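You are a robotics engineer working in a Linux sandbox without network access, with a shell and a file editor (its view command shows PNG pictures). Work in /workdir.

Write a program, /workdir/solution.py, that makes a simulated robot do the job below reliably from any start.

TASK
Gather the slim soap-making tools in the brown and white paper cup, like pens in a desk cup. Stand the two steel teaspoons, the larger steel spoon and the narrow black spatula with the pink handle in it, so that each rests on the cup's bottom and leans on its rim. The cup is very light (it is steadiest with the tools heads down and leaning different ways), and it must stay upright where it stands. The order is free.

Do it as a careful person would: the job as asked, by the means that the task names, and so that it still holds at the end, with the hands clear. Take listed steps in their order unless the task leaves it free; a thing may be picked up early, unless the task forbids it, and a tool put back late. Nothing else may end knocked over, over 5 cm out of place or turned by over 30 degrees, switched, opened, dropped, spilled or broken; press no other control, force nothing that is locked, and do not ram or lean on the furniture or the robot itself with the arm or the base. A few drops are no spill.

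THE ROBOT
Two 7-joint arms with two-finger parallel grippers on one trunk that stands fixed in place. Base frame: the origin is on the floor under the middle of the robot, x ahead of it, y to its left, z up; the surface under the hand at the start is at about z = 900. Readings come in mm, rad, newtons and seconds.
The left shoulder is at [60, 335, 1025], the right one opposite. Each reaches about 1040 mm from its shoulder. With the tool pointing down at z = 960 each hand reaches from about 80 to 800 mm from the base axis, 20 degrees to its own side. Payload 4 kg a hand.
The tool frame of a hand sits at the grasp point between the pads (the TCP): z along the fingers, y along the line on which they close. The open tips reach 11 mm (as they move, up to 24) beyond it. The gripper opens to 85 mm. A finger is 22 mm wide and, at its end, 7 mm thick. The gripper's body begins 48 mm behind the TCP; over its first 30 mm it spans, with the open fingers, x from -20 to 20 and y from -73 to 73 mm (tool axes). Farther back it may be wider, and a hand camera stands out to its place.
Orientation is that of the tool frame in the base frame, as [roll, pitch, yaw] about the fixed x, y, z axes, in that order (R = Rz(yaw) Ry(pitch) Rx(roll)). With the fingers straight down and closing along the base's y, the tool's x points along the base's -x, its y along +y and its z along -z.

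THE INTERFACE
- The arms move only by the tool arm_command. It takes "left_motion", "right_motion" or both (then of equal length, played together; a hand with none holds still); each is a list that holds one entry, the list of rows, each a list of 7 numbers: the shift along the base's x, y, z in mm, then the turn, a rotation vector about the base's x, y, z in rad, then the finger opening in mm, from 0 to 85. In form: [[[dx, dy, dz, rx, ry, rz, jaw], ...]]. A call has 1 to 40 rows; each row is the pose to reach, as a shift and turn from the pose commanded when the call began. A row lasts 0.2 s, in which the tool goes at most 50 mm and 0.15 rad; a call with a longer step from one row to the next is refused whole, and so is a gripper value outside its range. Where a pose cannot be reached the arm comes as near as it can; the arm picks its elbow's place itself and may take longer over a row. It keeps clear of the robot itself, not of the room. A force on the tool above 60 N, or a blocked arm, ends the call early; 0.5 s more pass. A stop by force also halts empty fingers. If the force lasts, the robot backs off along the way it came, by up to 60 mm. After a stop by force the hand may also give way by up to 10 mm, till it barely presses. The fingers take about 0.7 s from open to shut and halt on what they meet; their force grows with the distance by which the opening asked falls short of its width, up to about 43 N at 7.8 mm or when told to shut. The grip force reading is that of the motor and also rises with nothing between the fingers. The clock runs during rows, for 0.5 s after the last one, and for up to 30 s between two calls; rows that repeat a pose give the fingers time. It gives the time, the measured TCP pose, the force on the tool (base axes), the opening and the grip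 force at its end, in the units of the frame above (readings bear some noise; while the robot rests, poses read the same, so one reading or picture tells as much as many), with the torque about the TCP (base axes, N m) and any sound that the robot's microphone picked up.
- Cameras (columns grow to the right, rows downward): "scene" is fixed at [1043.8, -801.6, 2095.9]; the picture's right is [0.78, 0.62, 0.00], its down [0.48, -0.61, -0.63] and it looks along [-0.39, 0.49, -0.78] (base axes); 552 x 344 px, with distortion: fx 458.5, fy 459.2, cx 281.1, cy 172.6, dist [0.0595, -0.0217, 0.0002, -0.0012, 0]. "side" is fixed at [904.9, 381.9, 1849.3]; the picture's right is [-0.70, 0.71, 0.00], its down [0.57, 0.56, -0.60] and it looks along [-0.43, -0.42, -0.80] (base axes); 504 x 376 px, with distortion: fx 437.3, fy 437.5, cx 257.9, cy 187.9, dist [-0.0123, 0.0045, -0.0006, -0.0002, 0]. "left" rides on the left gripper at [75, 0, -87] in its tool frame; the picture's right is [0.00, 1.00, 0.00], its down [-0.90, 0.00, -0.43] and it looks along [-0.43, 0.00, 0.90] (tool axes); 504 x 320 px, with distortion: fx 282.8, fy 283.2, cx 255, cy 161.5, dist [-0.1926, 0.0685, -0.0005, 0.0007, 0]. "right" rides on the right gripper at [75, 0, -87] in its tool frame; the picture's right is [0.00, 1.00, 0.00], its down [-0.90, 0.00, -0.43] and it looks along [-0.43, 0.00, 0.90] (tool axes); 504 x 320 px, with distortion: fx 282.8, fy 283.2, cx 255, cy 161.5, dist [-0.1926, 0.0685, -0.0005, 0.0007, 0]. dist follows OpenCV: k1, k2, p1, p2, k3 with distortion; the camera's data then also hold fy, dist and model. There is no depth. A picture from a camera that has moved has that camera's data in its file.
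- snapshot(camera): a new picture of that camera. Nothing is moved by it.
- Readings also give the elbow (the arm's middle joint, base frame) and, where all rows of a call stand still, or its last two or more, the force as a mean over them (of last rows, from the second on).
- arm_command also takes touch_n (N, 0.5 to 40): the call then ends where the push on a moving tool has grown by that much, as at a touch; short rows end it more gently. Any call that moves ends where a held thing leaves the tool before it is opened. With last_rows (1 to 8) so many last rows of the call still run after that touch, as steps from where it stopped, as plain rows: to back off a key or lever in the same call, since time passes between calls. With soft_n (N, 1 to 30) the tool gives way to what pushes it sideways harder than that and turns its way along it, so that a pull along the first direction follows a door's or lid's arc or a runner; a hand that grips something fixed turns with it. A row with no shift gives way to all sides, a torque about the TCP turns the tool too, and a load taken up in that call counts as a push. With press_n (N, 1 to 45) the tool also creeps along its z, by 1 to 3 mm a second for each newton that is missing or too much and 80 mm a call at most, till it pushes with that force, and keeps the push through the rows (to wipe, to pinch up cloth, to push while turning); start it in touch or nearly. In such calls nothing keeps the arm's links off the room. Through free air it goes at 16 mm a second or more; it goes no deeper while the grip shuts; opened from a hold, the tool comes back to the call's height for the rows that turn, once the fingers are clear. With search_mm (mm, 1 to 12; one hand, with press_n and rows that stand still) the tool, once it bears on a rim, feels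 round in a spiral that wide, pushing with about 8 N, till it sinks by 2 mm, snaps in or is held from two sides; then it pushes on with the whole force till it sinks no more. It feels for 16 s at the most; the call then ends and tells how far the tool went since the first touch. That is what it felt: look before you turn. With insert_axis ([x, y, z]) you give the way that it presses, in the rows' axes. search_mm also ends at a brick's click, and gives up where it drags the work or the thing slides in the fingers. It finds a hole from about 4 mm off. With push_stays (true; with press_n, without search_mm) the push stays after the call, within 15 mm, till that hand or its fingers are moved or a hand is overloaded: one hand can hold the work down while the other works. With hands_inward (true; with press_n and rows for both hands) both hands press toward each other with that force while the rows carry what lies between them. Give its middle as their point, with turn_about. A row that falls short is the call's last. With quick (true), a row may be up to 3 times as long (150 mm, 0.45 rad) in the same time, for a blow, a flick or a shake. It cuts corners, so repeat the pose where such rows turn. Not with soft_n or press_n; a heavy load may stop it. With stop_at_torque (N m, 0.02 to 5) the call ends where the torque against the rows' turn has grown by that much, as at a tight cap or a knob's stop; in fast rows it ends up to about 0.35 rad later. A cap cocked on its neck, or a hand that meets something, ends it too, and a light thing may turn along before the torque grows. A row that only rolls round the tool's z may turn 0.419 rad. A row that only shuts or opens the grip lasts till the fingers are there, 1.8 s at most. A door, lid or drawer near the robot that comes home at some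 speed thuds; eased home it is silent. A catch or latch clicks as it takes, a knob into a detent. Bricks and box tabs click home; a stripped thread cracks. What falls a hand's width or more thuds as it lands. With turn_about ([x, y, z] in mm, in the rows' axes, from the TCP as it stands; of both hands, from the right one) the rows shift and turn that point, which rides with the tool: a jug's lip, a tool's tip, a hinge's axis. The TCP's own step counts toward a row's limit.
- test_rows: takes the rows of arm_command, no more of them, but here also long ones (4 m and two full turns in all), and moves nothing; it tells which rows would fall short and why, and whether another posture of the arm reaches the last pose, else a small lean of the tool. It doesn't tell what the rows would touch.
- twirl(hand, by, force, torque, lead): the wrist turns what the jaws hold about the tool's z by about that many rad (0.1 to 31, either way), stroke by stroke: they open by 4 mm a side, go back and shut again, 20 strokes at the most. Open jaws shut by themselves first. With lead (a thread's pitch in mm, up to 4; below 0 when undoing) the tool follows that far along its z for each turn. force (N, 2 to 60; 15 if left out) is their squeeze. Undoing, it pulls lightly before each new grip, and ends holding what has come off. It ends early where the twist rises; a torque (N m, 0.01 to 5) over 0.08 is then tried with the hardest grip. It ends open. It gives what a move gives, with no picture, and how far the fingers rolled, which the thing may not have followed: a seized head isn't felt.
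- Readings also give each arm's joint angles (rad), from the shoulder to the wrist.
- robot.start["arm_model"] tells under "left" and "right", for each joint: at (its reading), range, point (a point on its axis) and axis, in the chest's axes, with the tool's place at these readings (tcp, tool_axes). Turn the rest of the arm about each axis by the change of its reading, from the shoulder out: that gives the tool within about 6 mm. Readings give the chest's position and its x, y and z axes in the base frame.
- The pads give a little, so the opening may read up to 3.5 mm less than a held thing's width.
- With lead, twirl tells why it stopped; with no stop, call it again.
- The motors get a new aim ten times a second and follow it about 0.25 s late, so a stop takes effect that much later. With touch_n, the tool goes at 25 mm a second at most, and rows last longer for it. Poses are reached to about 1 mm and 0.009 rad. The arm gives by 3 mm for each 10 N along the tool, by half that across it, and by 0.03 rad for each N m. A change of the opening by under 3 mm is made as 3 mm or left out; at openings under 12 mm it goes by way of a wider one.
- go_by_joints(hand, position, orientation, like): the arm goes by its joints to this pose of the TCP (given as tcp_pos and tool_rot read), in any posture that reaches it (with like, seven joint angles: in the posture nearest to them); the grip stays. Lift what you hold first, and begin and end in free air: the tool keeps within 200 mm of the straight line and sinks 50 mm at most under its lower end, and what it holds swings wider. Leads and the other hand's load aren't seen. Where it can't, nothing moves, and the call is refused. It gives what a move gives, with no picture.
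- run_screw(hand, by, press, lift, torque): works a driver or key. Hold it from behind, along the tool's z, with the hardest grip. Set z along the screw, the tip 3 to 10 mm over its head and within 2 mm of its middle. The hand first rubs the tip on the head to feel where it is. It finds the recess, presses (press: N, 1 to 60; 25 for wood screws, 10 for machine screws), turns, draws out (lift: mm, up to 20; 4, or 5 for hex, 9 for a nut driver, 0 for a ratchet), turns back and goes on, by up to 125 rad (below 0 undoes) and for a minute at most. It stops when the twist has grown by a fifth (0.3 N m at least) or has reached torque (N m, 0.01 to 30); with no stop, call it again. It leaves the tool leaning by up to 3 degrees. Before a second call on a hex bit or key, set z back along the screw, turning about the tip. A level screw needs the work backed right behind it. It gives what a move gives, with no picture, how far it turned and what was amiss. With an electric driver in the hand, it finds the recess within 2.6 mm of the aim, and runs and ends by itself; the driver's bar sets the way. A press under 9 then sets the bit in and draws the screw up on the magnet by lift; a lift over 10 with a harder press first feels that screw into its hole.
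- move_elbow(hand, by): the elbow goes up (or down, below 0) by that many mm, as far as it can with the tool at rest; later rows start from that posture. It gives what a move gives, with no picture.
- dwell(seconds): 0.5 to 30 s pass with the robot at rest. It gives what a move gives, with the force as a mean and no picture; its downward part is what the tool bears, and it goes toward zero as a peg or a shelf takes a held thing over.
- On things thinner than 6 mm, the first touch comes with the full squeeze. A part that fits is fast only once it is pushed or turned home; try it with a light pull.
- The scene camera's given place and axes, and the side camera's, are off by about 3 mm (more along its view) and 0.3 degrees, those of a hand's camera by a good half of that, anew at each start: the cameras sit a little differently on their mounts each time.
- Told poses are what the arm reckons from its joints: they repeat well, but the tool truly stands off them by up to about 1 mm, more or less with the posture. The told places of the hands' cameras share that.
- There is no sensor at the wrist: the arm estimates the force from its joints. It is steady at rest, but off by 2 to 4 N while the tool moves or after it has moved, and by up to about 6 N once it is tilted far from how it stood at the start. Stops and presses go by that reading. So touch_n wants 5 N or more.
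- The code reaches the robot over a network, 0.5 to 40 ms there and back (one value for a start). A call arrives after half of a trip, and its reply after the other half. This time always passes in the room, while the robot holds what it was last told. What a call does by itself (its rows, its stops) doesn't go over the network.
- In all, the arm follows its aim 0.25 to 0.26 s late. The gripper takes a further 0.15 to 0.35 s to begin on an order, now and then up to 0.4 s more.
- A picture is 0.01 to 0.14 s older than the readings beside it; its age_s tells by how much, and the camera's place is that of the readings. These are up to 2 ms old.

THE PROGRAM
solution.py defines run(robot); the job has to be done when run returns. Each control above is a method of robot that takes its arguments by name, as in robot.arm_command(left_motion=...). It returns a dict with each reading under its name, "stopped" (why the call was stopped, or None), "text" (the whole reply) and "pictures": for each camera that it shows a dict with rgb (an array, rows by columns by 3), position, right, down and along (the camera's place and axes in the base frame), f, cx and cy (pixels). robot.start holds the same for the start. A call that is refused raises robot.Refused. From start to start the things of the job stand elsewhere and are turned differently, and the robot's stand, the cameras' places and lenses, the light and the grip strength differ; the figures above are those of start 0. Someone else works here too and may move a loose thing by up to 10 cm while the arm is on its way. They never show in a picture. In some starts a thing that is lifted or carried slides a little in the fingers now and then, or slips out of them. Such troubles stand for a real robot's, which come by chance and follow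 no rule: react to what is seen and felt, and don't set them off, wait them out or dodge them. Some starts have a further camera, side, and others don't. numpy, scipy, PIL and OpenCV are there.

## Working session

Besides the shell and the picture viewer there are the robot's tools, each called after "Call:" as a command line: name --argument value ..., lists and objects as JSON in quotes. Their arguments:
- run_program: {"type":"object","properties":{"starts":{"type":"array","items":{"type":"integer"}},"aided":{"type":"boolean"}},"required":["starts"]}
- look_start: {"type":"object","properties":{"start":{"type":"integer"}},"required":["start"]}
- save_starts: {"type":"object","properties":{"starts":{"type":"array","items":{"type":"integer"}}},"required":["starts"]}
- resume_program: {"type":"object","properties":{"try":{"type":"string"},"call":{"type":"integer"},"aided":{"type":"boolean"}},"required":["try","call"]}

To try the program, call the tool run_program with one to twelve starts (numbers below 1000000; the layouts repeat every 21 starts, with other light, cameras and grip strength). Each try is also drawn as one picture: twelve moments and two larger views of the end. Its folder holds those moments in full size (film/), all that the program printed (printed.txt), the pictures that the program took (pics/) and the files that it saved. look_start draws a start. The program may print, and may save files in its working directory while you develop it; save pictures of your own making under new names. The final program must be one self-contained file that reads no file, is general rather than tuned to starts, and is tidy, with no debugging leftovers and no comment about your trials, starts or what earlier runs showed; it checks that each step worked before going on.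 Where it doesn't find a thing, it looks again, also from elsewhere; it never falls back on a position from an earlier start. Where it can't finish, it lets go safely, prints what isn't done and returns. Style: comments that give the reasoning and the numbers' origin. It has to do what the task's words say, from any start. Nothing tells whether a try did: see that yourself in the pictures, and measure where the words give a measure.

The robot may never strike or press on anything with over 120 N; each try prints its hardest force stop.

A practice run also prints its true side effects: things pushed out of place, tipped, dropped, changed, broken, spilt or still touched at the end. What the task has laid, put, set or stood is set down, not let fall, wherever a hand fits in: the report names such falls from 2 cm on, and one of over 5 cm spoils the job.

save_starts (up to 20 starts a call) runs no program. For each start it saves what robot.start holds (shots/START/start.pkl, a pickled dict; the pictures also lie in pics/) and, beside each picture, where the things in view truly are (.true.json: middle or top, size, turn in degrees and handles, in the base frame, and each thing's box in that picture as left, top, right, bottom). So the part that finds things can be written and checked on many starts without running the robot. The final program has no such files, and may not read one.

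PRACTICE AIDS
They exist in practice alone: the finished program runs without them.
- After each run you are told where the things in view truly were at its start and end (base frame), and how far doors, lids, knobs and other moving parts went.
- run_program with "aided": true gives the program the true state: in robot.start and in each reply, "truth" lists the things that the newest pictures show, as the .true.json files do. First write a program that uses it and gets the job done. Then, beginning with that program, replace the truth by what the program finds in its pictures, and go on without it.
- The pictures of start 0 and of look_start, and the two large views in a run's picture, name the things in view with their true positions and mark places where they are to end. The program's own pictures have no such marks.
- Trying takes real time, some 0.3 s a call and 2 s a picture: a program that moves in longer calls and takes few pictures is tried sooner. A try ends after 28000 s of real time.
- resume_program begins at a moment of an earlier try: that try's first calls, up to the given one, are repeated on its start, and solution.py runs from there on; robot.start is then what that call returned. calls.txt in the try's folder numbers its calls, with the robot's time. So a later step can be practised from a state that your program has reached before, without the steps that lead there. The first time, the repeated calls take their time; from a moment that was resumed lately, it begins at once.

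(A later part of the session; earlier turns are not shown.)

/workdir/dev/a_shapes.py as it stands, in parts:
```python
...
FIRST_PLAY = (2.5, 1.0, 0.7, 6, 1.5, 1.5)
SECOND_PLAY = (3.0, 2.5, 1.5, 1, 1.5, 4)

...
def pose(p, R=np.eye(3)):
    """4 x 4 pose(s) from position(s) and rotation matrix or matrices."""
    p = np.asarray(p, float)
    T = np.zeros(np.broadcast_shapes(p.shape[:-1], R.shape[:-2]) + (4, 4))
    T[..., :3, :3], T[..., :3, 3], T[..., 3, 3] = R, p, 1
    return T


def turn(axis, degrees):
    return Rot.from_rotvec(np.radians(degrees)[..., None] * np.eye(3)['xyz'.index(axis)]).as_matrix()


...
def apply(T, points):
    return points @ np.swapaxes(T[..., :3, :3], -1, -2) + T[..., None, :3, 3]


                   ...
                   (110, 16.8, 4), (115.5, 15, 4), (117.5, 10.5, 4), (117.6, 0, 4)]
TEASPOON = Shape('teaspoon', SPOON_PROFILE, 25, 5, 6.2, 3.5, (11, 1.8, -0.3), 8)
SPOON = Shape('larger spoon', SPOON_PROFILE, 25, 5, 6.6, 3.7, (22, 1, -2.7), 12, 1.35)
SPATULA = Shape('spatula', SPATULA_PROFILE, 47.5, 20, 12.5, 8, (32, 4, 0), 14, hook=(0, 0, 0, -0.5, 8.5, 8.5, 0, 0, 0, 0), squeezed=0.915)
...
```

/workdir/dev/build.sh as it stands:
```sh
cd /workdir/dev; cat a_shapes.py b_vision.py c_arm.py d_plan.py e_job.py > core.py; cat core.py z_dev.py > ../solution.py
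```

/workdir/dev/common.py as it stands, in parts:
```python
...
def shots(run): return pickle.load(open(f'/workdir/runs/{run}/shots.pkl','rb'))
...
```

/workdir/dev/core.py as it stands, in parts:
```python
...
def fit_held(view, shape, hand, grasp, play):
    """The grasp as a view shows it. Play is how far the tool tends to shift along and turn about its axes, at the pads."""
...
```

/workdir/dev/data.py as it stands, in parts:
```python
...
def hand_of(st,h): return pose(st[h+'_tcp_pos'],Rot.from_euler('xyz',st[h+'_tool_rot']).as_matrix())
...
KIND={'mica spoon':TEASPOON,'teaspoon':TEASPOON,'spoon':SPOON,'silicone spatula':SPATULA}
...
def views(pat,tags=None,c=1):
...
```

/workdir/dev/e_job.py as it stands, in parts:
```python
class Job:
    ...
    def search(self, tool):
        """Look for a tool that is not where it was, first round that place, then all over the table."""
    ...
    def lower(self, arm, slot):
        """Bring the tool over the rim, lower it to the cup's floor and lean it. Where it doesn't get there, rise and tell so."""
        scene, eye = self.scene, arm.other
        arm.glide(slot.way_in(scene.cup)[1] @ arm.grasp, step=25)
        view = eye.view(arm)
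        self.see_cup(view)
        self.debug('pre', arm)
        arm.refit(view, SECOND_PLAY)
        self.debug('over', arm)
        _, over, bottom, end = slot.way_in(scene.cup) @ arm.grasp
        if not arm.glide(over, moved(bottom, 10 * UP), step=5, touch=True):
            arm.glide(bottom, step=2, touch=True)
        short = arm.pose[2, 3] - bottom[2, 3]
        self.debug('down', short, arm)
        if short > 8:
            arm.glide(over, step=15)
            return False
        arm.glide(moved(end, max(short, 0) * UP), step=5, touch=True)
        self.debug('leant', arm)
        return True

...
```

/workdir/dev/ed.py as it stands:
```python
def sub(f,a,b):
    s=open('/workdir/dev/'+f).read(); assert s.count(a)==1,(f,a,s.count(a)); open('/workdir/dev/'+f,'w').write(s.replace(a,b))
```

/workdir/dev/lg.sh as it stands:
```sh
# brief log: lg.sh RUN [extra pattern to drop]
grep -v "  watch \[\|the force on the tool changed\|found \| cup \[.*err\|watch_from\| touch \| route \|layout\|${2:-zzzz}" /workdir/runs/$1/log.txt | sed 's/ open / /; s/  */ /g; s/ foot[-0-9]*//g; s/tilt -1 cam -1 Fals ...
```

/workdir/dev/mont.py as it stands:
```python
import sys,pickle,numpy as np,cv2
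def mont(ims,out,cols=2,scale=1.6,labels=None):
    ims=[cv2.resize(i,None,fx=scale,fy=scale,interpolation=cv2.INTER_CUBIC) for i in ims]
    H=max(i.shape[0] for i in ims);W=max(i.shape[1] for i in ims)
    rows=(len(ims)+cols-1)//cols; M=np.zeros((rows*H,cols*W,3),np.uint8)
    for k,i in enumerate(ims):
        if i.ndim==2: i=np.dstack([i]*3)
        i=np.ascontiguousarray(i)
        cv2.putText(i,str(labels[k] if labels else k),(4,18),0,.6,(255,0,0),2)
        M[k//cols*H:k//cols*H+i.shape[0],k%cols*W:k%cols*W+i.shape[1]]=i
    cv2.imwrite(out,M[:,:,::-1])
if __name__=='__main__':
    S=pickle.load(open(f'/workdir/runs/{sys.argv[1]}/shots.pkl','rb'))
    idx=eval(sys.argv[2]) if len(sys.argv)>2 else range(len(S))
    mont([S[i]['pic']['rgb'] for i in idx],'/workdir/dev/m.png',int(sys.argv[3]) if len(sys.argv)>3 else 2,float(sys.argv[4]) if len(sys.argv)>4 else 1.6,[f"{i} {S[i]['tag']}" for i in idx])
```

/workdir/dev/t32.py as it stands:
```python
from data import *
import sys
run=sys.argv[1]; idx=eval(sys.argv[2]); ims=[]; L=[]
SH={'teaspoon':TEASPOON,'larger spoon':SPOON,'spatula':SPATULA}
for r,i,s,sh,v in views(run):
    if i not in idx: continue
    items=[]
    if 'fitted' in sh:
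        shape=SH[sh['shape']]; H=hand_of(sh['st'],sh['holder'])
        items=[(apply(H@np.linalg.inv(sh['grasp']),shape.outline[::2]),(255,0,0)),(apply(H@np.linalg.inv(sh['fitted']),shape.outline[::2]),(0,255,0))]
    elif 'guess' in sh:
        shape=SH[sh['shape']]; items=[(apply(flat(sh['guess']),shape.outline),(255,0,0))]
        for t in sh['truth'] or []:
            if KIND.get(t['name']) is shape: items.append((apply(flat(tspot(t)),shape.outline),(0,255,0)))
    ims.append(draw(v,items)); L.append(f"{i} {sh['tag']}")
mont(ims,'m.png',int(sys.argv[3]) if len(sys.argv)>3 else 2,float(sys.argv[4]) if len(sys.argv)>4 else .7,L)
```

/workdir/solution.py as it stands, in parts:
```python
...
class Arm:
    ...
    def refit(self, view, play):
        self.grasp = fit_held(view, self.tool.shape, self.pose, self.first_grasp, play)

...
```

```bash
cd /workdir/dev; sh lg.sh 022_start11 'leant\| meet '; sh lg.sh 022_start3 'leant\| meet '
```

```text
 46.6 survey cup [605.3 13. ] edge 370.0 [('tea', [567.0, 250.0, 217.0]), ('tea', [432.0, 18.0, 176.0]), ('lar', [528.0, -378.0, 195.0]), ('spa', [717
 46.6 fill teaspoon 0.3 0.21 left tilt 1 cam 1 False #13
 71.6 rest up true 0 err [-1.2 -0.9] #16
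 80.2 shut left 6.0 E [0.6 1. 0.2] tilt 7.67 #19
 101.3 held left 6.0 E [-1.9 0.8 -0.5] tilt 1.19 E [-1.5 0.3 -0.7] tilt 0.88 #20
 108.1 taken right 3.2 E [-0.7 0.9 -0.4] tilt -0.14 #21
 131.0 over right 3.2 E [-0.2 0.7 -0.4] tilt -0.89 E [-0.6 1. -1.1] tilt -0.25 #23
 138.4 down -0.21 right 3.2 E [-1.1 0.7 -1.6] tilt -0.07 @ cup [607.0, 8.0] tilt 0 | mica r20 az-87 z73 t90 #24
 143.9 after 0.3 @ cup [607.0, 8.0] tilt 0 | mica r29 az-72 z68 t82 #26
 143.9 fill teaspoon 0.38 0.12 left  #26
 162.8 rest up true 0 err [ 0.5 -1.2] #29
 171.7 shut left 6.0 E [0.2 0.4 0.2] tilt 0.96 #32
 190.6 held left 6.0 E [0.5 1.3 0.2] tilt 0.01 E [0.4 1.8 0.4] tilt 0.01 #33
 197.4 taken right 3.2 E [0. 2.2 0.1] tilt -0.19 #34
 229.3 over right 3.2 E [0.3 1.1 0.6] tilt -0.95 E [-1.2 1.5 -0.3] tilt -0.31 #36
 236.4 down -0.34 right 3.2 E [-1.4 1. -0.8] tilt -0.01 @ cup [607.0, 8.0] tilt 0 | mica r29 az-72 z68 t82 | teas r12 az-160 z73 t90 #37
 243.3 after 0.26 @ cup [607.0, 8.0] tilt 0 | mica r30 az-70 z68 t82 | teas r26 az-121 z67 t77 #39
 243.3 fill larger spoon 0.12 0.09 right  #39
 258.8 rest up true 0 err [ 1.2 -1.8] #42
 267.2 shut right 6.9 E [-0.7 0.6 -0.4] tilt 0.74 #45
 287.4 held right 6.9 E [-0.9 -0.1 0.6] tilt -0.22 E [-1.4 0.1 0.7] tilt -0.0 #46
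 294.6 taken left 3.7 E [-0.9 0.9 -4. ] tilt 2.25 #47
 318.4 over left 3.7 E [-1.4 1.4 -3. ] tilt 2.02 E [ 1. 1. -1.5] tilt 1.04 #49
 325.8 down 0.61 left 3.7 E [ 1.1 1.5 -1.5] tilt 0.87 @ cup [607.0, 8.0] tilt 0 | mica r30 az-70 z68 t82 | teas r26 az-121 z67 t77 | spoo r16 az55 z96
 332.5 after 0.21 @ cup [607.0, 8.0] tilt 0 | mica r30 az-70 z68 t82 | teas r26 az-121 z67 t77 | spoo r37 az43 z91 t76 #52
 332.5 fill spatula 0.75 0.54 right  #52
 355.0 rest up true 0 err [ 2. -0.4] #55
 363.8 shut right 12.9 E [ 0.2 0.1 -0.1] tilt -0.12 #58
 383.7 held right 12.9 E [2. 0.6 1.1] tilt 0.12 E [1.2 0.4 0.5] tilt -0.86 #59
 390.4 taken left 7.6 E [1.9 0.6 1.1] tilt -0.08 #60
 412.3 over left 7.6 E [5.6 0.9 1.5] tilt -0.15 E [ 1.9 0.9 -0.6] tilt 0.83 #62
 419.9 down 0.74 left 7.6 E [ 2.3 1.3 -0. ] tilt 1.01 @ cup [607.0, 8.0] tilt 0 | mica r30 az-70 z68 t82 | teas r26 az-121 z67 t77 | spoo r37 az43 z91
 428.6 after 0.3 @ cup [609.0, 7.0] tilt 0 | mica r29 az-72 z68 t82 | teas r27 az-121 z67 t76 | spoo r37 az45 z91 t76 | sili r36 az141 z113 t93 #65
 438.9 END real 618 cup [609.0, 7.0] tilt 0 | mica r29 az-72 z68 t82 | teas r27 az-121 z67 t76 | spoo r37 az45 z91 t76 | sili r36 az141 z113 t93
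 46.2 survey cup [884.1 6.4] edge 420.0 [('tea', [669.0, -6.0, 354.0]), ('tea', [629.0, 85.0, 343.0]), ('lar', [605.0, -187.0, 187.0]), ('spa', [610.0
 46.2 fill teaspoon 0.39 0.34 left tilt 1 cam 1 False #13
 66.3 rest up true 0 err [-0.3 -0.2] #16
 74.8 shut left 6.4 E [ 1.2 0.6 -0.9] tilt -0.32 #19
 76.6 STOP arm_command stopped in row 6 (left hand): the held thing left the tool; the commanded pose is now the measured one
 78.1 setback the teaspoon slipped out of the fingers #19
 82.2 fill teaspoon 0.34 0.34 left tilt 1 cam 1 False #20
 89.8 rest up true 3 err [ 0.1 -0.4] #23
 97.9 shut left 6.1 E [-0.7 1.1 -0.2] tilt 6.78 #26
 112.9 held left 6.1 E [0.7 0.1 0. ] tilt 0.02 E [ 1.2 -0.3 -0.1] tilt -0.34 #27
 119.8 taken right 2.9 E [2.6 0.8 1.9] tilt -2.25 #28
 140.7 over right 2.9 E [1.7 1.6 2.1] tilt -2.28 E [ 1.2 -0.8 -0.1] tilt -0.62 #30
 148.1 down 0.52 right 2.9 E [ 0.5 -1.6 -0.3] tilt -0.09 @ cup [886.0, 0.0] tilt 0 | teas r20 az-75 z72 t90 #31
 153.6 after 0.29 @ cup [886.0, 0.0] tilt 0 | teas r30 az-62 z69 t82 #33
 153.6 fill teaspoon 0.62 0.55 left tilt 12 cam -1 False #33
 173.5 rest up true 0 err [ 0. -0.6] #37
 183.8 shut left 6.1 E [-1.6 0.9 -1. ] tilt 1.78 #42
 201.7 held left 6.1 E [-0.9 0.2 0.2] tilt -0.21 E [0. 0. 0.3] tilt -0.66 #43
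 208.5 taken right 3.2 E [0.3 0.8 1.4] tilt -1.57 #44
 225.2 over right 2.9 E [1.3 1.8 1.6] tilt -1.99 E [0.4 0.1 1.9] tilt -1.68 #46
 232.5 down 0.09 right 2.9 E [0.1 0.2 2.5] tilt -1.86 @ cup [886.0, 0.0] tilt 0 | mica r13 az-151 z72 t88 | teas r30 az-62 z69 t82 #47
 238.2 after 0.28 @ cup [886.0, 0.0] tilt 0 | mica r24 az-109 z67 t76 | teas r30 az-60 z69 t82 #49
 238.2 fill larger spoon 0.15 0.29 right  #49
 254.4 rest up true 0 err [0.5 0.1] #52
 264.0 shut right 7.2 E [-0.6 -0.1 0.2] tilt 0.87 #56
 278.4 held right 7.2 E [ 0.3 0.8 -0.8] tilt -0.22 E [-0.1 0.4 -0.8] tilt -0.24 #57
 285.2 taken left 3.2 E [-0.2 -0.5 -3.8] tilt 1.95 #58
 293.1 STOP go_by_joints stopped (left hand): the held thing left the tool; the commanded pose is now the measured one
 294.7 setback the larger spoon slipped out of the fingers #58
 308.2 fill larger spoon 0.19 0.32 right  #59
 316.3 rest up true 4 err [0.2 1.2] #62
 325.2 shut right 6.7 E [-2.3 -0.4 0.5] tilt 3.78 #65
 332.2 STOP go_by_joints stopped (right hand): the held thing left the tool; the commanded pose is now the measured one
 333.7 setback the larger spoon slipped out of the fingers #65
 343.9 fill larger spoon 0.15 0.32 right  #66
 350.8 rest up true 14 err [-3.1 1.9] #69
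 359.5 shut right 7.7 E [ 6. -1.7 0.9] tilt 12.78 #72
 372.7 held right 7.7 E [ 5.9 -1. -0.5] tilt 2.01 E [ 4.2 -1.1 -0.6] tilt 1.74 #73
 379.4 taken left 3.2 E [ 3.7 -0.8 -1.4] tilt -0.18 #74
 384.6 STOP go_by_joints stopped (left hand): the held thing left the tool; the commanded pose is now the measured one
 386.1 setback the larger spoon slipped out of the fingers #74
 400.0 fill larger spoon 0.07 0.32 right  #75
 407.4 rest up true 14 err [-1.8 1.8] #78
 416.2 shut right 7.7 E [ 4. -1.9 -0.1] tilt 13.8 #81
 428.6 held right 7.7 E [ 4.7 0. -1.1] tilt 1.01 E [ 2.9 0. -1.2] tilt 0.77 #82
 435.8 taken left 3.2 E [ 2.7 -0. -1.9] tilt -0.11 #83
 464.6 over left 3.2 E [ 2.6 -0.7 -2.2] tilt -0.04 E [ 0.1 1.2 -2.6] tilt 0.02 #85
 472.0 down -0.43 left 3.2 E [ 1.1 0.4 -2.3] tilt 0.84 @ cup [886.0, 0.0] tilt 0 | mica r24 az-109 z67 t76 | teas r30 az-60 z69 t82 | spoo r15 az70 z9
 478.9 after 0.3 @ cup [886.0, 0.0] tilt 0 | mica r24 az-109 z67 t76 | teas r29 az-59 z69 t82 | spoo r37 az56 z91 t77 #88
 478.9 fill spatula 0.11 0.66 right  #88
 492.0 rest up true 0 err [-2.2 -1.1] #91
 500.5 shut right 12.8 E [3.8 0.3 0.5] tilt -0.43 #94
 518.5 held right 12.5 E [-2.4 1.7 -0.7] tilt 0.13 E [-3. 1.5 -1.3] tilt -0.86 #95
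 525.1 taken left 7.2 E [-3.5 1.3 -0.8] tilt -0.05 #96
 547.9 over left 7.2 E [-1.5 -0. -0.4] tilt -0.05 E [ 0.1 1. -2.3] tilt 1.0 #98
 555.2 down -0.21 left 7.2 E [ 1.3 0.8 -2. ] tilt 0.92 @ cup [886.0, 0.0] tilt 0 | mica r24 az-109 z67 t76 | teas r30 az-57 z69 t82 | spoo r37 az56 z9
 563.7 after 0.3 @ cup [887.0, 0.0] tilt 0 | mica r24 az-109 z67 t76 | teas r29 az-56 z69 t82 | spoo r37 az57 z91 t76 | sili r36 az148 z113 t93 #101
 578.2 END real 843 cup [887.0, 0.0] tilt 0 | mica r24 az-109 z67 t76 | teas r29 az-56 z69 t82 | spoo r37 az57 z91 t76 | sili r36 az148 z113 t93
```

```bash
cd /workdir/dev; python - <<'E'
from ed import sub
sub('a_shapes.py',"3.5, (11, 1.8, -0.3), 8)","3.5, (11, 1.4, 0.2), 8)")
sub('a_shapes.py',"(22, 1, -2.7), 12","(22, 2.2, -4), 12")
E
sh build.sh; cat > t36.py <<'E'
# eye refit: tip errors (tool axes) for different plays
from data import *
import sys
SH={'teaspoon':TEASPOON,'larger spoon':SPOON,'spatula':SPATULA}
OLD={'021':{TEASPOON:(11,1,-2.5),SPOON:(22,1,-2.7)},'022':{TEASPOON:(11,1.8,-.3),SPOON:(22,1,-2.7)}}
plays=eval(sys.argv[2]); E={}
for r,i,s,sh,v in views(sys.argv[1],['over']):
    shape=SH[sh['shape']]; H=hand_of(sh['st'],sh['holder']); g=sh['grasp']
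    if shape in OLD.get(r[:3],{}):
        h=OLD[r[:3]][shape]; g=shape.hold@np.linalg.inv(pose([shape.end+h[0],0,h[1]],turn('y',np.array(float(h[2])))))@g
    row=[]
    for p in [None]+plays:
        f=g if p is None else fit_held(v,shape,H,g,p)
        T=H@np.linalg.inv(f); c=apply(T,np.array([[0,0,{TEASPOON:7,SPOON:9.2,SPATULA:4}[shape]]]))[0]
        t=min([t for t in sh['truth'] if KIND.get(t['name']) is shape],key=lambda t:np.linalg.norm(t['centre']-c))
        e=T[:3,:3].T@(t['centre']-c); dt=t['tilt']-np.degrees(np.arccos(T[2,2])); row.append([e[0],e[1],e[2]-np.radians(dt)*shape.tip])
    E.setdefault(shape.name,[]).append(row)
for k,e in E.items():
    e=np.array(e); print(k,len(e))
    for j,p in enumerate([None]+plays): print('  ',p,'mean',e[:,j].mean(0),'sd',e[:,j].std(0),'max',np.abs(e[:,j]).max(0))
E
python t36.py '02[12]*' "[(3,2.5,1.5,1,1.5,4),(3,2.5,.7,1,.7,4),(4,2.5,.4,.5,.4,4),(2,2.5,1,1,1.5,4)]"
```

```text
teaspoon 12
   None mean [0.34 0.49 0.43] sd [1.07 1.51 1.91] max [2.98 3.78 3.35]
   (3, 2.5, 1.5, 1, 1.5, 4) mean [ 0.41  0.43 -0.5 ] sd [0.77 0.67 1.5 ] max [1.69 1.52 3.39]
   (3, 2.5, 0.7, 1, 0.7, 4) mean [0.15 0.44 0.12] sd [0.92 0.69 1.69] max [1.6  1.53 2.75]
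   (4, 2.5, 0.4, 0.5, 0.4, 4) mean [0.08 0.44 0.3 ] sd [0.95 0.7  1.83] max [1.65 1.54 3.01]
   (2, 2.5, 1, 1, 1.5, 4) mean [ 0.38  0.41 -0.47] sd [0.71 0.67 1.52] max [1.81 1.53 2.87]
larger spoon 6
   None mean [ 0.07 -2.45  2.81] sd [2.39 4.38 3.87] max [ 3.63 11.48  7.52]
   (3, 2.5, 1.5, 1, 1.5, 4) mean [0.48 0.06 0.95] sd [0.71 1.08 3.49] max [1.82 1.95 7.17]
   (3, 2.5, 0.7, 1, 0.7, 4) mean [0.1  0.18 2.08] sd [0.96 1.12 3.85] max [1.76 1.85 7.52]
   (4, 2.5, 0.4, 0.5, 0.4, 4) mean [0.06 0.   2.38] sd [1.14 1.07 3.87] max [2.12 1.78 7.56]
   (2, 2.5, 1, 1, 1.5, 4) mean [0.36 0.05 1.13] sd [0.86 1.17 3.25] max [1.91 2.13 6.9 ]
spatula 6
   None mean [ 0.35  0.08 -0.04] sd [3.28 0.69 1.95] max [5.55 0.94 3.95]
   (3, 2.5, 1.5, 1, 1.5, 4) mean [ 1.35  0.53 -3.13] sd [1.96 1.01 2.08] max [4.5  2.16 6.75]
   (3, 2.5, 0.7, 1, 0.7, 4) mean [ 0.54  0.36 -1.58] sd [1.19 0.89 1.27] max [2.27 1.45 3.12]
   (4, 2.5, 0.4, 0.5, 0.4, 4) mean [ 0.2   0.37 -0.76] sd [1.11 0.9  1.52] max [2.16 1.4  3.33]
   (2, 2.5, 1, 1, 1.5, 4) mean [ 1.11  0.38 -2.57] sd [2.18 1.13 2.49] max [4.32 2.15 6.23]
```

```bash
cd /workdir/dev; python - <<'E'
from ed import sub
sub('a_shapes.py',"(22, 2.2, -4), 12","(22, 1.6, -3.3), 12")
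sub('a_shapes.py',"SECOND_PLAY = (3.0, 2.5, 1.5, 1, 1.5, 4)","CURVED_PLAY = (2.5, 2.5, 1.2, 1, 1.5, 4)\nFLAT_PLAY = (4.0, 2.5, 0.5, 0.5, 0.5, 4)")
sub('e_job.py',"arm.refit(view, SECOND_PLAY)","arm.refit(view, FLAT_PLAY if arm.tool.shape is SPATULA else CURVED_PLAY)")
E
sh build.sh; python -c "import ast;ast.parse(open('/workdir/solution.py').read())"
```

```text
(no output)
```

Call:
run_program --starts '[22,25,27,28,36,40,39,35]' --aided true

```text
start 22: the program ran to its end; ended at 418 s after 226 calls; force stops 0; side effects: none; picture: runs/023_start22/film.png
truly, at the start (base frame, mm): mica spoon middle [517.0, 379.0, 907.0], turned -85.0 degrees; used cup top [646.0, 147.0, 905.0], turned -11.0 degrees; teaspoon middle [417.0, 54.0, 907.0], turned 20.0 degrees; spoon middle [633.0, -13.0, 909.0], turned 31.0 degrees; silicone spatula middle [885.0, -26.0, 904.0], turned -13.0 degrees; used paper cup middle [646.0, 147.0, 956.0], turned -11.0 degrees; digital scale tare button middle [644.0, 430.0, 919.0], slid to -0.0 (shut 0.0, open 2.0)
truly, at the end (base frame, mm): mica spoon middle [676.0, 141.0, 973.0], turned -170.0 degrees; used cup top [648.0, 147.0, 905.0], turned -11.0 degrees; teaspoon middle [663.0, 126.0, 973.0], turned 151.0 degrees; spoon middle [639.0, 183.0, 996.0], turned -86.0 degrees; silicone spatula middle [614.0, 136.0, 1017.0], turned -156.0 degrees; used paper cup middle [648.0, 147.0, 956.0], turned -11.0 degrees; nozzle cap middle [654.0, -582.0, 1061.0], turned -70.0 degrees; titanium dioxide bottle middle [654.0, -582.0, 975.0], turned -70.0 degrees; digital scale tare button middle [644.0, 430.0, 919.0], slid to -0.0 (shut 0.0, open 2.0)
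truly, parts that move: digital scale tare button slides from 0 (shut) to 2 (open) mm: -0 at the start, -0 to -0 on the way, -0 at the end; timer dial turns from 0 (shut) to 355 (open) degrees: 0 at the start, 0 to 0 on the way, 0 at the end

start 25: the program ran to its end; ended at 399 s after 224 calls; force stops 0; side effects: none; picture: runs/023_start25/film.png
truly, at the start (base frame, mm): mica spoon middle [559.0, 190.0, 907.0], turned 153.0 degrees; used cup top [745.0, -60.0, 905.0], turned 106.0 degrees; teaspoon middle [511.0, -87.0, 907.0], turned 89.0 degrees; spoon middle [623.0, -424.0, 909.0], turned -124.0 degrees; silicone spatula middle [751.0, -234.0, 904.0], turned 16.0 degrees; used paper cup middle [745.0, -60.0, 956.0], turned 106.0 degrees; digital scale tare button middle [744.0, 380.0, 919.0], slid to -0.0 (shut 0.0, open 2.0)
truly, at the end (base frame, mm): mica spoon middle [752.0, -89.0, 973.0], turned 130.0 degrees; used cup top [745.0, -60.0, 905.0], turned 106.0 degrees; teaspoon middle [734.0, -84.0, 972.0], turned 92.0 degrees; spoon middle [775.0, -39.0, 996.0], turned -157.0 degrees; silicone spatula middle [718.0, -36.0, 1018.0], turned 143.0 degrees; used paper cup middle [745.0, -60.0, 956.0], turned 106.0 degrees; nozzle cap middle [754.0, -632.0, 1061.0], turned -70.0 degrees
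truly, parts that move: digital scale tare button slides from 0 (shut) to 2 (open) mm: -0 at the start, -0 to -0 on the way, -0 at the end; timer dial turns from 0 (shut) to 355 (open) degrees: 0 at the start, 0 to 0 on the way, 0 at the end

start 27: the program ran to its end; ended at 643 s after 376 calls; force stops 0; side effects: none; picture: runs/023_start27/film.png
truly, at the start (base frame, mm): mica spoon middle [742.0, 211.0, 907.0], turned -2.0 degrees; teaspoon middle [553.0, 265.0, 907.0], turned 69.0 degrees; spoon middle [431.0, 50.0, 909.0], turned -135.0 degrees; silicone spatula middle [706.0, -147.0, 904.0], turned 174.0 degrees; used paper cup middle [619.0, 70.0, 956.0], turned 85.0 degrees
truly, at the end (base frame, mm): mica spoon middle [608.0, 47.0, 972.0], turned 89.0 degrees; teaspoon middle [627.0, 41.0, 974.0], turned 125.0 degrees; spoon middle [646.0, 95.0, 996.0], turned -151.0 degrees; silicone spatula middle [592.0, 94.0, 1019.0], turned 144.0 degrees; used paper cup middle [619.0, 70.0, 956.0], turned 85.0 degrees; nozzle cap middle [704.0, -532.0, 1061.0], turned -70.0 degrees; titanium dioxide bottle middle [704.0, -532.0, 975.0], turned -70.0 degrees; digital scale tare button middle [694.0, 480.0, 919.0], slid to -0.0 (shut 0.0, open 2.0)
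truly, parts that move: digital scale tare button slides from 0 (shut) to 2 (open) mm: -0 at the start, -0 to -0 on the way, -0 at the end; timer dial turns from 0 (shut) to 355 (open) degrees: 0 at the start, 0 to 0 on the way, 0 at the end
the right arm fell short of a pose by 7 mm and 0.01 rad
the teaspoon slipped out of the fingers
the teaspoon slipped out of the fingers
the teaspoon slipped out of the fingers
the larger spoon slipped out of the fingers

start 28: the program ran to its end; ended at 511 s after 297 calls; force stops 0; side effects: none; picture: runs/023_start28/film.png
truly, at the start (base frame, mm): mica spoon middle [387.0, 193.0, 907.0], turned -160.0 degrees; used cup top [750.0, -26.0, 905.0], turned 177.0 degrees; teaspoon middle [641.0, 115.0, 907.0], turned -51.0 degrees; spoon middle [522.0, -41.0, 909.0], turned 40.0 degrees; silicone spatula middle [414.0, -420.0, 904.0], turned -128.0 degrees; used paper cup middle [750.0, -26.0, 956.0], turned 177.0 degrees
truly, at the end (base frame, mm): mica spoon middle [762.0, -51.0, 973.0], turned 146.0 degrees; teaspoon middle [737.0, -49.0, 972.0], turned 92.0 degrees; spoon middle [778.0, -7.0, 995.0], turned -174.0 degrees; silicone spatula middle [723.0, -1.0, 1018.0], turned 143.0 degrees; used paper cup middle [749.0, -25.0, 956.0], turned 177.0 degrees; nozzle cap middle [654.0, -632.0, 1061.0], turned -70.0 degrees; titanium dioxide bottle middle [654.0, -632.0, 975.0], turned -70.0 degrees; digital scale tare button middle [644.0, 380.0, 919.0], slid to -0.0 (shut 0.0, open 2.0)
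truly, parts that move: digital scale tare button slides from 0 (shut) to 2 (open) mm: -0 at the start, -0 to -0 on the way, -0 at the end; timer dial turns from 0 (shut) to 355 (open) degrees: 0 at the start, 0 to 0 on the way, 0 at the end
the larger spoon slipped out of the fingers
the larger spoon slipped out of the fingers

start 36: the program ran to its end; ended at 409 s after 224 calls; force stops 0; side effects: none; picture: runs/023_start36/film.png
truly, at the start (base frame, mm): mica spoon middle [663.0, 96.0, 907.0], turned 115.0 degrees; used cup top [869.0, -118.0, 905.0], turned -112.0 degrees; teaspoon middle [409.0, 124.0, 907.0], turned -159.0 degrees; spoon middle [434.0, -398.0, 909.0], turned 120.0 degrees; silicone spatula middle [568.0, -345.0, 904.0], turned -101.0 degrees; used paper cup middle [869.0, -118.0, 956.0], turned -112.0 degrees; fragrance bottle cap middle [898.0, 88.0, 1069.0], turned -90.0 degrees; nozzle cap middle [654.0, -632.0, 1061.0], turned -70.0 degrees; fragrance bottle middle [898.0, 88.0, 987.0], turned -90.0 degrees; titanium dioxide bottle middle [654.0, -632.0, 975.0], turned -70.0 degrees; digital scale tare button middle [644.0, 380.0, 919.0], slid to -0.0 (shut 0.0, open 2.0); loaf mould liner middle [875.0, 255.0, 968.0], turned -89.0 degrees; wooden mould box middle [875.0, 255.0, 956.0], turned -89.0 degrees
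truly, at the end (base frame, mm): mica spoon middle [867.0, -143.0, 972.0], turned 109.0 degrees; teaspoon middle [888.0, -140.0, 974.0], turned 156.0 degrees; spoon middle [887.0, -85.0, 996.0], turned -129.0 degrees; silicone spatula middle [837.0, -104.0, 1017.0], turned 164.0 degrees; used paper cup middle [869.0, -117.0, 956.0], turned -112.0 degrees; nozzle cap middle [654.0, -632.0, 1061.0], turned -70.0 degrees; titanium dioxide bottle middle [654.0, -632.0, 975.0], turned -70.0 degrees; digital scale tare button middle [644.0, 380.0, 919.0], slid to -0.0 (shut 0.0, open 2.0)
truly, parts that move: digital scale tare button slides from 0 (shut) to 2 (open) mm: -0 at the start, -0 to -0 on the way, -0 at the end; timer dial turns from 0 (shut) to 355 (open) degrees: 0 at the start, 0 to 0 on the way, 0 at the end

start 40: the program ran to its end; ended at 429 s after 230 calls; force stops 0; side effects: none; picture: runs/023_start40/film.png
truly, at the start (base frame, mm): mica spoon middle [683.0, 173.0, 907.0], turned 173.0 degrees; used cup top [882.0, -30.0, 905.0], turned -167.0 degrees; teaspoon middle [459.0, 246.0, 907.0], turned 175.0 degrees; spoon middle [590.0, -200.0, 909.0], turned -138.0 degrees; silicone spatula middle [518.0, -35.0, 904.0], turned 171.0 degrees; used paper cup middle [882.0, -30.0, 956.0], turned -167.0 degrees; digital scale tare button middle [694.0, 430.0, 919.0], slid to -0.0 (shut 0.0, open 2.0)
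truly, at the end (base frame, mm): mica spoon middle [889.0, -56.0, 972.0], turned 136.0 degrees; used cup top [883.0, -31.0, 905.0], turned -167.0 degrees; teaspoon middle [905.0, -52.0, 974.0], turned 157.0 degrees; spoon middle [896.0, 4.0, 996.0], turned -117.0 degrees; silicone spatula middle [849.0, -24.0, 1016.0], turned 173.0 degrees; used paper cup middle [883.0, -31.0, 956.0], turned -167.0 degrees; nozzle cap middle [704.0, -582.0, 1061.0], turned -70.0 degrees; titanium dioxide bottle middle [704.0, -582.0, 975.0], turned -70.0 degrees; digital scale tare button middle [694.0, 430.0, 919.0], slid to -0.0 (shut 0.0, open 2.0)
truly, parts that move: digital scale tare button slides from 0 (shut) to 2 (open) mm: -0 at the start, -0 to -0 on the way, -0 at the end; timer dial turns from 0 (shut) to 355 (open) degrees: 0 at the start, 0 to 0 on the way, 0 at the end

start 39: the program ran to its end; ended at 485 s after 276 calls; force stops 0; side effects: none; picture: runs/023_start39/film.png
truly, at the start (base frame, mm): mica spoon middle [592.0, 185.0, 907.0], turned 33.0 degrees; used cup top [678.0, -232.0, 905.0], turned -138.0 degrees; teaspoon middle [554.0, 68.0, 907.0], turned 15.0 degrees; spoon middle [487.0, -292.0, 909.0], turned -126.0 degrees; silicone spatula middle [598.0, -522.0, 904.0], turned -91.0 degrees; used paper cup middle [678.0, -232.0, 956.0], turned -138.0 degrees; digital scale tare button middle [694.0, 380.0, 919.0], slid to -0.0 (shut 0.0, open 2.0)
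truly, at the end (base frame, mm): mica spoon middle [668.0, -257.0, 973.0], turned 70.0 degrees; used cup top [678.0, -232.0, 905.0], turned -138.0 degrees; teaspoon middle [691.0, -259.0, 974.0], turned 138.0 degrees; spoon middle [702.0, -204.0, 996.0], turned -143.0 degrees; silicone spatula middle [648.0, -213.0, 1016.0], turned 153.0 degrees; used paper cup middle [678.0, -232.0, 956.0], turned -138.0 degrees; nozzle cap middle [704.0, -632.0, 1061.0], turned -70.0 degrees; titanium dioxide bottle middle [704.0, -632.0, 975.0], turned -70.0 degrees; digital scale tare button middle [694.0, 380.0, 919.0], slid to -0.0 (shut 0.0, open 2.0)
truly, parts that move: digital scale tare button slides from 0 (shut) to 2 (open) mm: -0 at the start, -0 to -0 on the way, -0 at the end; timer dial turns from 0 (shut) to 355 (open) degrees: 0 at the start, 0 to 0 on the way, 0 at the end
the larger spoon slipped out of the fingers
the larger spoon slipped out of the fingers

start 35: the program ran to its end; ended at 399 s after 226 calls; force stops 0; side effects: none; picture: runs/023_start35/film.png
truly, at the start (base frame, mm): mica spoon middle [509.0, 224.0, 907.0], turned 83.0 degrees; used cup top [791.0, 127.0, 905.0], turned -161.0 degrees; teaspoon middle [399.0, 178.0, 907.0], turned 107.0 degrees; spoon middle [389.0, -125.0, 909.0], turned -96.0 degrees; silicone spatula middle [655.0, -173.0, 904.0], turned -136.0 degrees; used paper cup middle [791.0, 127.0, 956.0], turned -161.0 degrees; digital scale tare button middle [644.0, 430.0, 919.0], slid to -0.0 (shut 0.0, open 2.0)
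truly, at the end (base frame, mm): mica spoon middle [819.0, 119.0, 973.0], turned -163.0 degrees; used cup top [791.0, 128.0, 905.0], turned -162.0 degrees; teaspoon middle [801.0, 103.0, 972.0], turned 137.0 degrees; spoon middle [791.0, 165.0, 996.0], turned -98.0 degrees; silicone spatula middle [756.0, 121.0, 1018.0], turned -166.0 degrees; used paper cup middle [791.0, 128.0, 956.0], turned -162.0 degrees; nozzle cap middle [654.0, -582.0, 1061.0], turned -70.0 degrees; titanium dioxide bottle middle [654.0, -582.0, 975.0], turned -70.0 degrees; digital scale tare button middle [644.0, 430.0, 919.0], slid to -0.0 (shut 0.0, open 2.0)
truly, parts that move: digital scale tare button slides from 0 (shut) to 2 (open) mm: -0 at the start, -0 to -0 on the way, -0 at the end; timer dial turns from 0 (shut) to 355 (open) degrees: 0 at the start, 0 to 0 on the way, 0 at the end
```

```bash
cd /workdir/dev; cat > sm.py <<'E'
# compact summary of run logs
import sys,glob,re,numpy as np
def vec(s): return np.array([float(x) for x in s.split()])
for d in sorted(glob.glob('/workdir/runs/'+sys.argv[1])):
    try: L=open(d+'/log.txt').read().splitlines()
    except Exception: continue
    print('==',d.split('/')[-1],next((l[l.find('cup'):] for l in L if ' END ' in l),'')[:170].replace('foot','f'))
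    q=[float(l.split(' q ')[1].split()[0]) for l in L if '  watch [' in l]; out=[]
    found=[float(re.search(r' (\d\.\d+) \[',l).group(1)) for l in L if ' found ' in l]
    for l in L:
        w=l.split(); tag=w[1] if len(w)>1 else ''
        Es=re.findall(r'E \[([^\]]*)\] tilt (-?[\d.]+)',l); E=vec(Es[-1][0]) if Es else None
        flag=tag in('setback','REFUSED','TEST','again','missed','laid') or 'Traceback' in l or 'Error' in l
        flag|=tag=='STOP' and 'changed by as much' not in l and 'left the tool' not in l
        flag|=tag=='route' and float(w[3])>8
        flag|=tag=='fill' and (w[-2]=='True' or float(re.search(r' (\d+\.\d+|inf) ',l[7:]).group(1))>4)
        flag|=tag=='rest' and 'true' in l and (w[2]=='down')!=(int(w[4])>90)
        flag|=tag in('held','taken') and E is not None and (abs(E[0])>5 or abs(E[1])>3 or abs(float(Es[-1][1]))>5)
        flag|=tag in('over','down') and E is not None and (abs(E[0])>3.5 or abs(E[1])>3.5 or abs(E[2])>3.5)
        flag|=tag=='down' and float(w[2])>2.5
        flag|=tag=='after' and float(w[2])<.17
        flag|=tag=='cup' and (float(re.search(r'\] ([-\d.]+)',l).group(1))<.75 or 'err' in l and np.abs(vec(l.split('err [')[1].split(']')[0])).max()>3.5)
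        flag|=tag=='touch' and abs(float(w[2])+.8)>1.6
        if flag: print('   ',re.sub(' +',' ',l.split('[array')[0].split('@')[0])[:150])
    print('    minq %.2f minfound %.2f'%(min(q,default=0),min(found,default=0)),'afters',[float(l.split()[2]) for l in L if ' after ' in l])
E
python sm.py '023*'
```

```text
== 023_start22 cup [648.0, 147.0] tilt 0 | mica r29 az-12 z68 f-3 t81 | teas r26 az-54 z68 f-3 t78 | spoo r37 az104 z91 f-4 t76 | sili r36 az-162 z112 f-3 t91
    minq 0.60 minfound 1.33 afters [0.3, 0.3, 0.24, 0.3]
== 023_start25 cup [745.0, -60.0] tilt 0 | mica r30 az-76 z68 f-2 t81 | teas r26 az-115 z67 f-3 t78 | spoo r37 az35 z91 f-5 t77 | sili r36 az138 z113 f-3 t90Traceback (most recent call last):
  File "/workdir/dev/sm.py", line 9, in <module>
    found=[float(re.search(r' (\d\.\d+) \[',l).group(1)) for l in L if ' found ' in l]
                 ^^^^^^^^^^^^^^^^^^^^^^^^^^^^^^^^^^^
AttributeError: 'NoneType' object has no attribute 'group'
```

View /workdir/runs/023_start27/film.png

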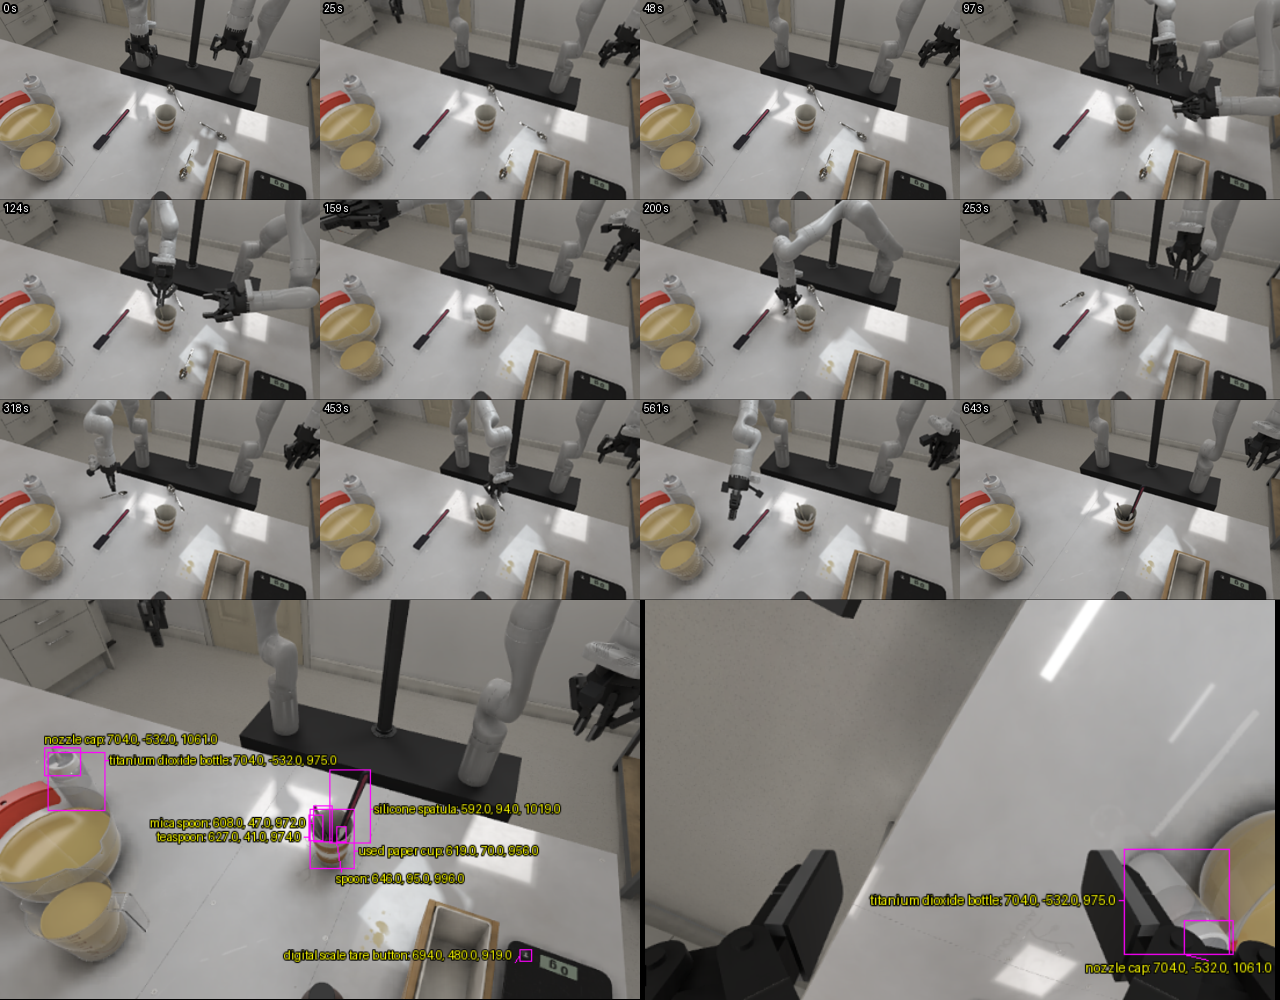

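```bash
cd /workdir/dev; sed -i "s/for l in L if ' found ' in l\]/for l in L if l.split()[1:2]==['found']]/" sm.py; python sm.py '023*'
```

```text
== 023_start22 cup [648.0, 147.0] tilt 0 | mica r29 az-12 z68 f-3 t81 | teas r26 az-54 z68 f-3 t78 | spoo r37 az104 z91 f-4 t76 | sili r36 az-162 z112 f-3 t91
    minq 0.60 minfound 1.33 afters [0.3, 0.3, 0.24, 0.3]
== 023_start25 cup [745.0, -60.0] tilt 0 | mica r30 az-76 z68 f-2 t81 | teas r26 az-115 z67 f-3 t78 | spoo r37 az35 z91 f-5 t77 | sili r36 az138 z113 f-3 t90
     354.1 REFUSED go_by_joints it found no way there; nothing moved
     357.1 REFUSED go_by_joints it found no way there; nothing moved
    minq 0.42 minfound 1.49 afters [0.3, 0.24, 0.3, 0.3]
== 023_start27 cup [619.0, 70.0] tilt 0 | mica r25 az-116 z67 f-3 t77 | teas r30 az-75 z69 f-2 t81 | spoo r37 az43 z91 f-5 t76 | sili r36 az138 z114 f-2 t90
     132.1 fill teaspoon 14.07 0.99 right tilt 54 cam 1 False #27
     155.9 setback the right arm fell short of a pose by 7 mm and 0.01 rad #33
     173.2 laid [530. -50. 0.] #33
     239.9 setback the teaspoon slipped out of the fingers #43
     304.6 setback the teaspoon slipped out of the fingers #53
     341.8 setback the teaspoon slipped out of the fingers #60
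     462.6 setback the larger spoon slipped out of the fingers #80
     590.7 held right open 12.4 E [-9.7 0.1 -2.9] tilt -0.7 E [-8. 0. -3.3] tilt -2.05 #101
     597.8 taken left open 7.6 E [-7.8 -0.3 0.1] tilt -0.06 #102
     605.4 REFUSED go_by_joints it found no way there; nothing moved
    minq 0.52 minfound 1.27 afters [0.28, 0.25, 0.3, 0.3]
== 023_start28 cup [749.0, -25.0] tilt 0 | mica r29 az-63 z68 f-3 t82 | teas r27 az-117 z67 f-4 t77 | spoo r34 az32 z90 f-6 t82 | sili r35 az137 z113 f-3 t92
     192.9 fill teaspoon 5.68 0.09 left tilt -1 cam -1 False #41
     310.9 setback the larger spoon slipped out of the fingers #61
     336.5 setback the larger spoon slipped out of the fingers #68
     398.4 over left open 3.2 E [ 6.9 -0.9 2.4] tilt -1.98 E [5.7 0.7 1.7] tilt -1.53 #79
     406.6 down 3.15 left open 3.2 E [ 5.7 -0.6 2.2] tilt -2.03 
    minq 0.53 minfound 1.45 afters [0.25, 0.28, 0.3, 0.3]
== 023_start35 cup [791.0, 128.0] tilt 0 | mica r29 az-18 z68 f-3 t83 | teas r27 az-68 z67 f-3 t78 | spoo r37 az90 z91 f-4 t77 | sili r36 az-169 z113 f-3 t93
    minq 0.44 minfound 1.51 afters [0.3, 0.27, 0.22, 0.3]
== 023_start36 cup [869.0, -117.0] tilt 0 | mica r26 az-94 z67 f-3 t77 | teas r30 az-50 z69 f-2 t82 | spoo r37 az61 z91 f-4 t77 | sili r35 az158 z112 f-3 t94
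     186.1 REFUSED go_by_joints it found no way there; nothing moved
     359.3 REFUSED go_by_joints it found no way there; nothing moved
    minq 0.48 minfound 1.49 afters [0.27, 0.18, 0.19, 0.3]
== 023_start39 cup [678.0, -232.0] tilt 0 | mica r27 az-112 z68 f-2 t77 | teas r30 az-64 z69 f-2 t81 | spoo r37 az49 z91 f-5 t77 | sili r36 az148 z111 f-3 t88
     254.8 setback the larger spoon slipped out of the fingers #45
     288.4 setback the larger spoon slipped out of the fingers #53
     413.8 held right open 12.4 E [-7.6 -0.1 -2.1] tilt 0.18 E [-7.7 -0. -2.3] tilt -0.06 #74
     420.7 taken left open 7.2 E [-7.4 -1.6 -0.7] tilt -0.28 #75
     432.8 REFUSED go_by_joints it found no way there; nothing moved
    minq 0.56 minfound 1.37 afters [0.27, 0.29, 0.3, 0.3]
== 023_start40 cup [883.0, -31.0] tilt 0 | mica r26 az-77 z67 f-4 t79 | teas r30 az-44 z69 f-2 t81 | spoo r37 az70 z91 f-4 t76 | sili r35 az168 z111 f-3 t93
     385.3 REFUSED go_by_joints it found no way there; nothing moved
    minq 0.54 minfound 1.38 afters [0.3, 0.19, 0.3, 0.3]
```

```bash
cd /workdir/dev; awk '$1>131 && $1<180' ../runs/023_start27/log.txt | cut -c1-170; python t32.py 023_start27 "[28,30,32,33]" 2 .6; python - <<'E'
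from data import *
S=shots('023_start27')
for i in (28,30,33): print({k:v for k,v in S[i]['st'].items() if k.startswith('right')})
print([ (t['name'],t['centre'],t['size']) for t in S[28]['truth']])
E
```

```text
 132.1 cup [618.3  69.9] 0.96 err [-0.7 -0.1] #27
 132.1 after 0.28 @ cup [619.0, 70.0] tilt 0 | teas r29 az-72 z69 foot-2 t81 #27
 132.1 fill teaspoon 14.07 0.99 right tilt 54 cam 1 False #27
 141.6   watch [741.8 210.9 357.9] q 0.63 err [-0.2 -0.1 -0.1] #28
 142.4   watch [741.8 211.  357.9] q 0.64 err [-0.2 -0.1 -0.1] #29
 144.4 rest up true 0 err [ 0.2 -0.1] #30
 147.8   watch [742.2 210.9 358.1] q 0.6 err [ 0.2 -0.1  0.1] #31
 148.6   watch [742.3 210.9 358.1] q 0.6 err [ 0.3 -0.1  0.1] #32
 151.5 touch -0.71 True #32
 154.0 shut right open 6.1 E [-1.5  0.6  0.7] tilt 7.75 #33
 155.9 setback the right arm fell short of a pose by 7 mm and 0.01 rad #33
 173.2 laid [530. -50.   0.] #33
 179.5 found teaspoon 1.7 [527.4 -49.9   0.2] #34
 179.5 fill teaspoon 0.33 0.22 left tilt -1 cam -1 False #34
{'right_tcp_pos': [734.0, 211.6, 970.4], 'right_tool_rot': [-3.14, -0.939, -0.049], 'right_force': [-1.2, -1.4, 0.8], 'right_moment': [0.1, -0.11, -0.05], 'right_opening': 26.0, 'right_gripper_force': 0.1, 'right_joint angles': [0.92, 1.159, 0.024, 0.539, 0.874, 1.004, -1.29], 'right_elbow': [298.2, -25.8, 1193.0], "right joints allow a turn about the tool's z of": [1.92, -4.363]}
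{'right_tcp_pos': [731.6, 158.5, 988.7], 'right_tool_rot': [3.133, -0.944, -0.037], 'right_force': [-0.1, -0.4, 0.4], 'right_moment': [-0.15, -0.05, -0.16], 'right_opening': 26.0, 'right_gripper_force': 0.0, 'right_joint angles': [0.894, 0.988, 0.066, 0.859, 0.918, 0.862, -1.384], 'right_elbow': [284.0, -59.1, 1256.1], "right joints allow a turn about the tool's z of": [2.443, -4.538]}
{'right_tcp_pos': [735.5, 209.7, 922.8], 'right_tool_rot': [3.137, -0.946, -0.03], 'right_force': [-3.6, -1.4, 5.9], 'right_mean force': [-3.75, -1.39, 5.51], 'right_moment': [-0.18, -0.35, -0.33], 'right_opening': 6.1, 'right_gripper_force': 22.2, 'right_joint angles': [0.923, 1.183, 0.047, 0.644, 0.927, 0.906, -1.396], 'right_elbow': [299.1, -22.9, 1184.0], "right joints allow a turn about the tool's z of": [1.745, -4.538]}Traceback (most recent call last):
  File "<stdin>", line 4, in <module>
KeyError: 'size'
```

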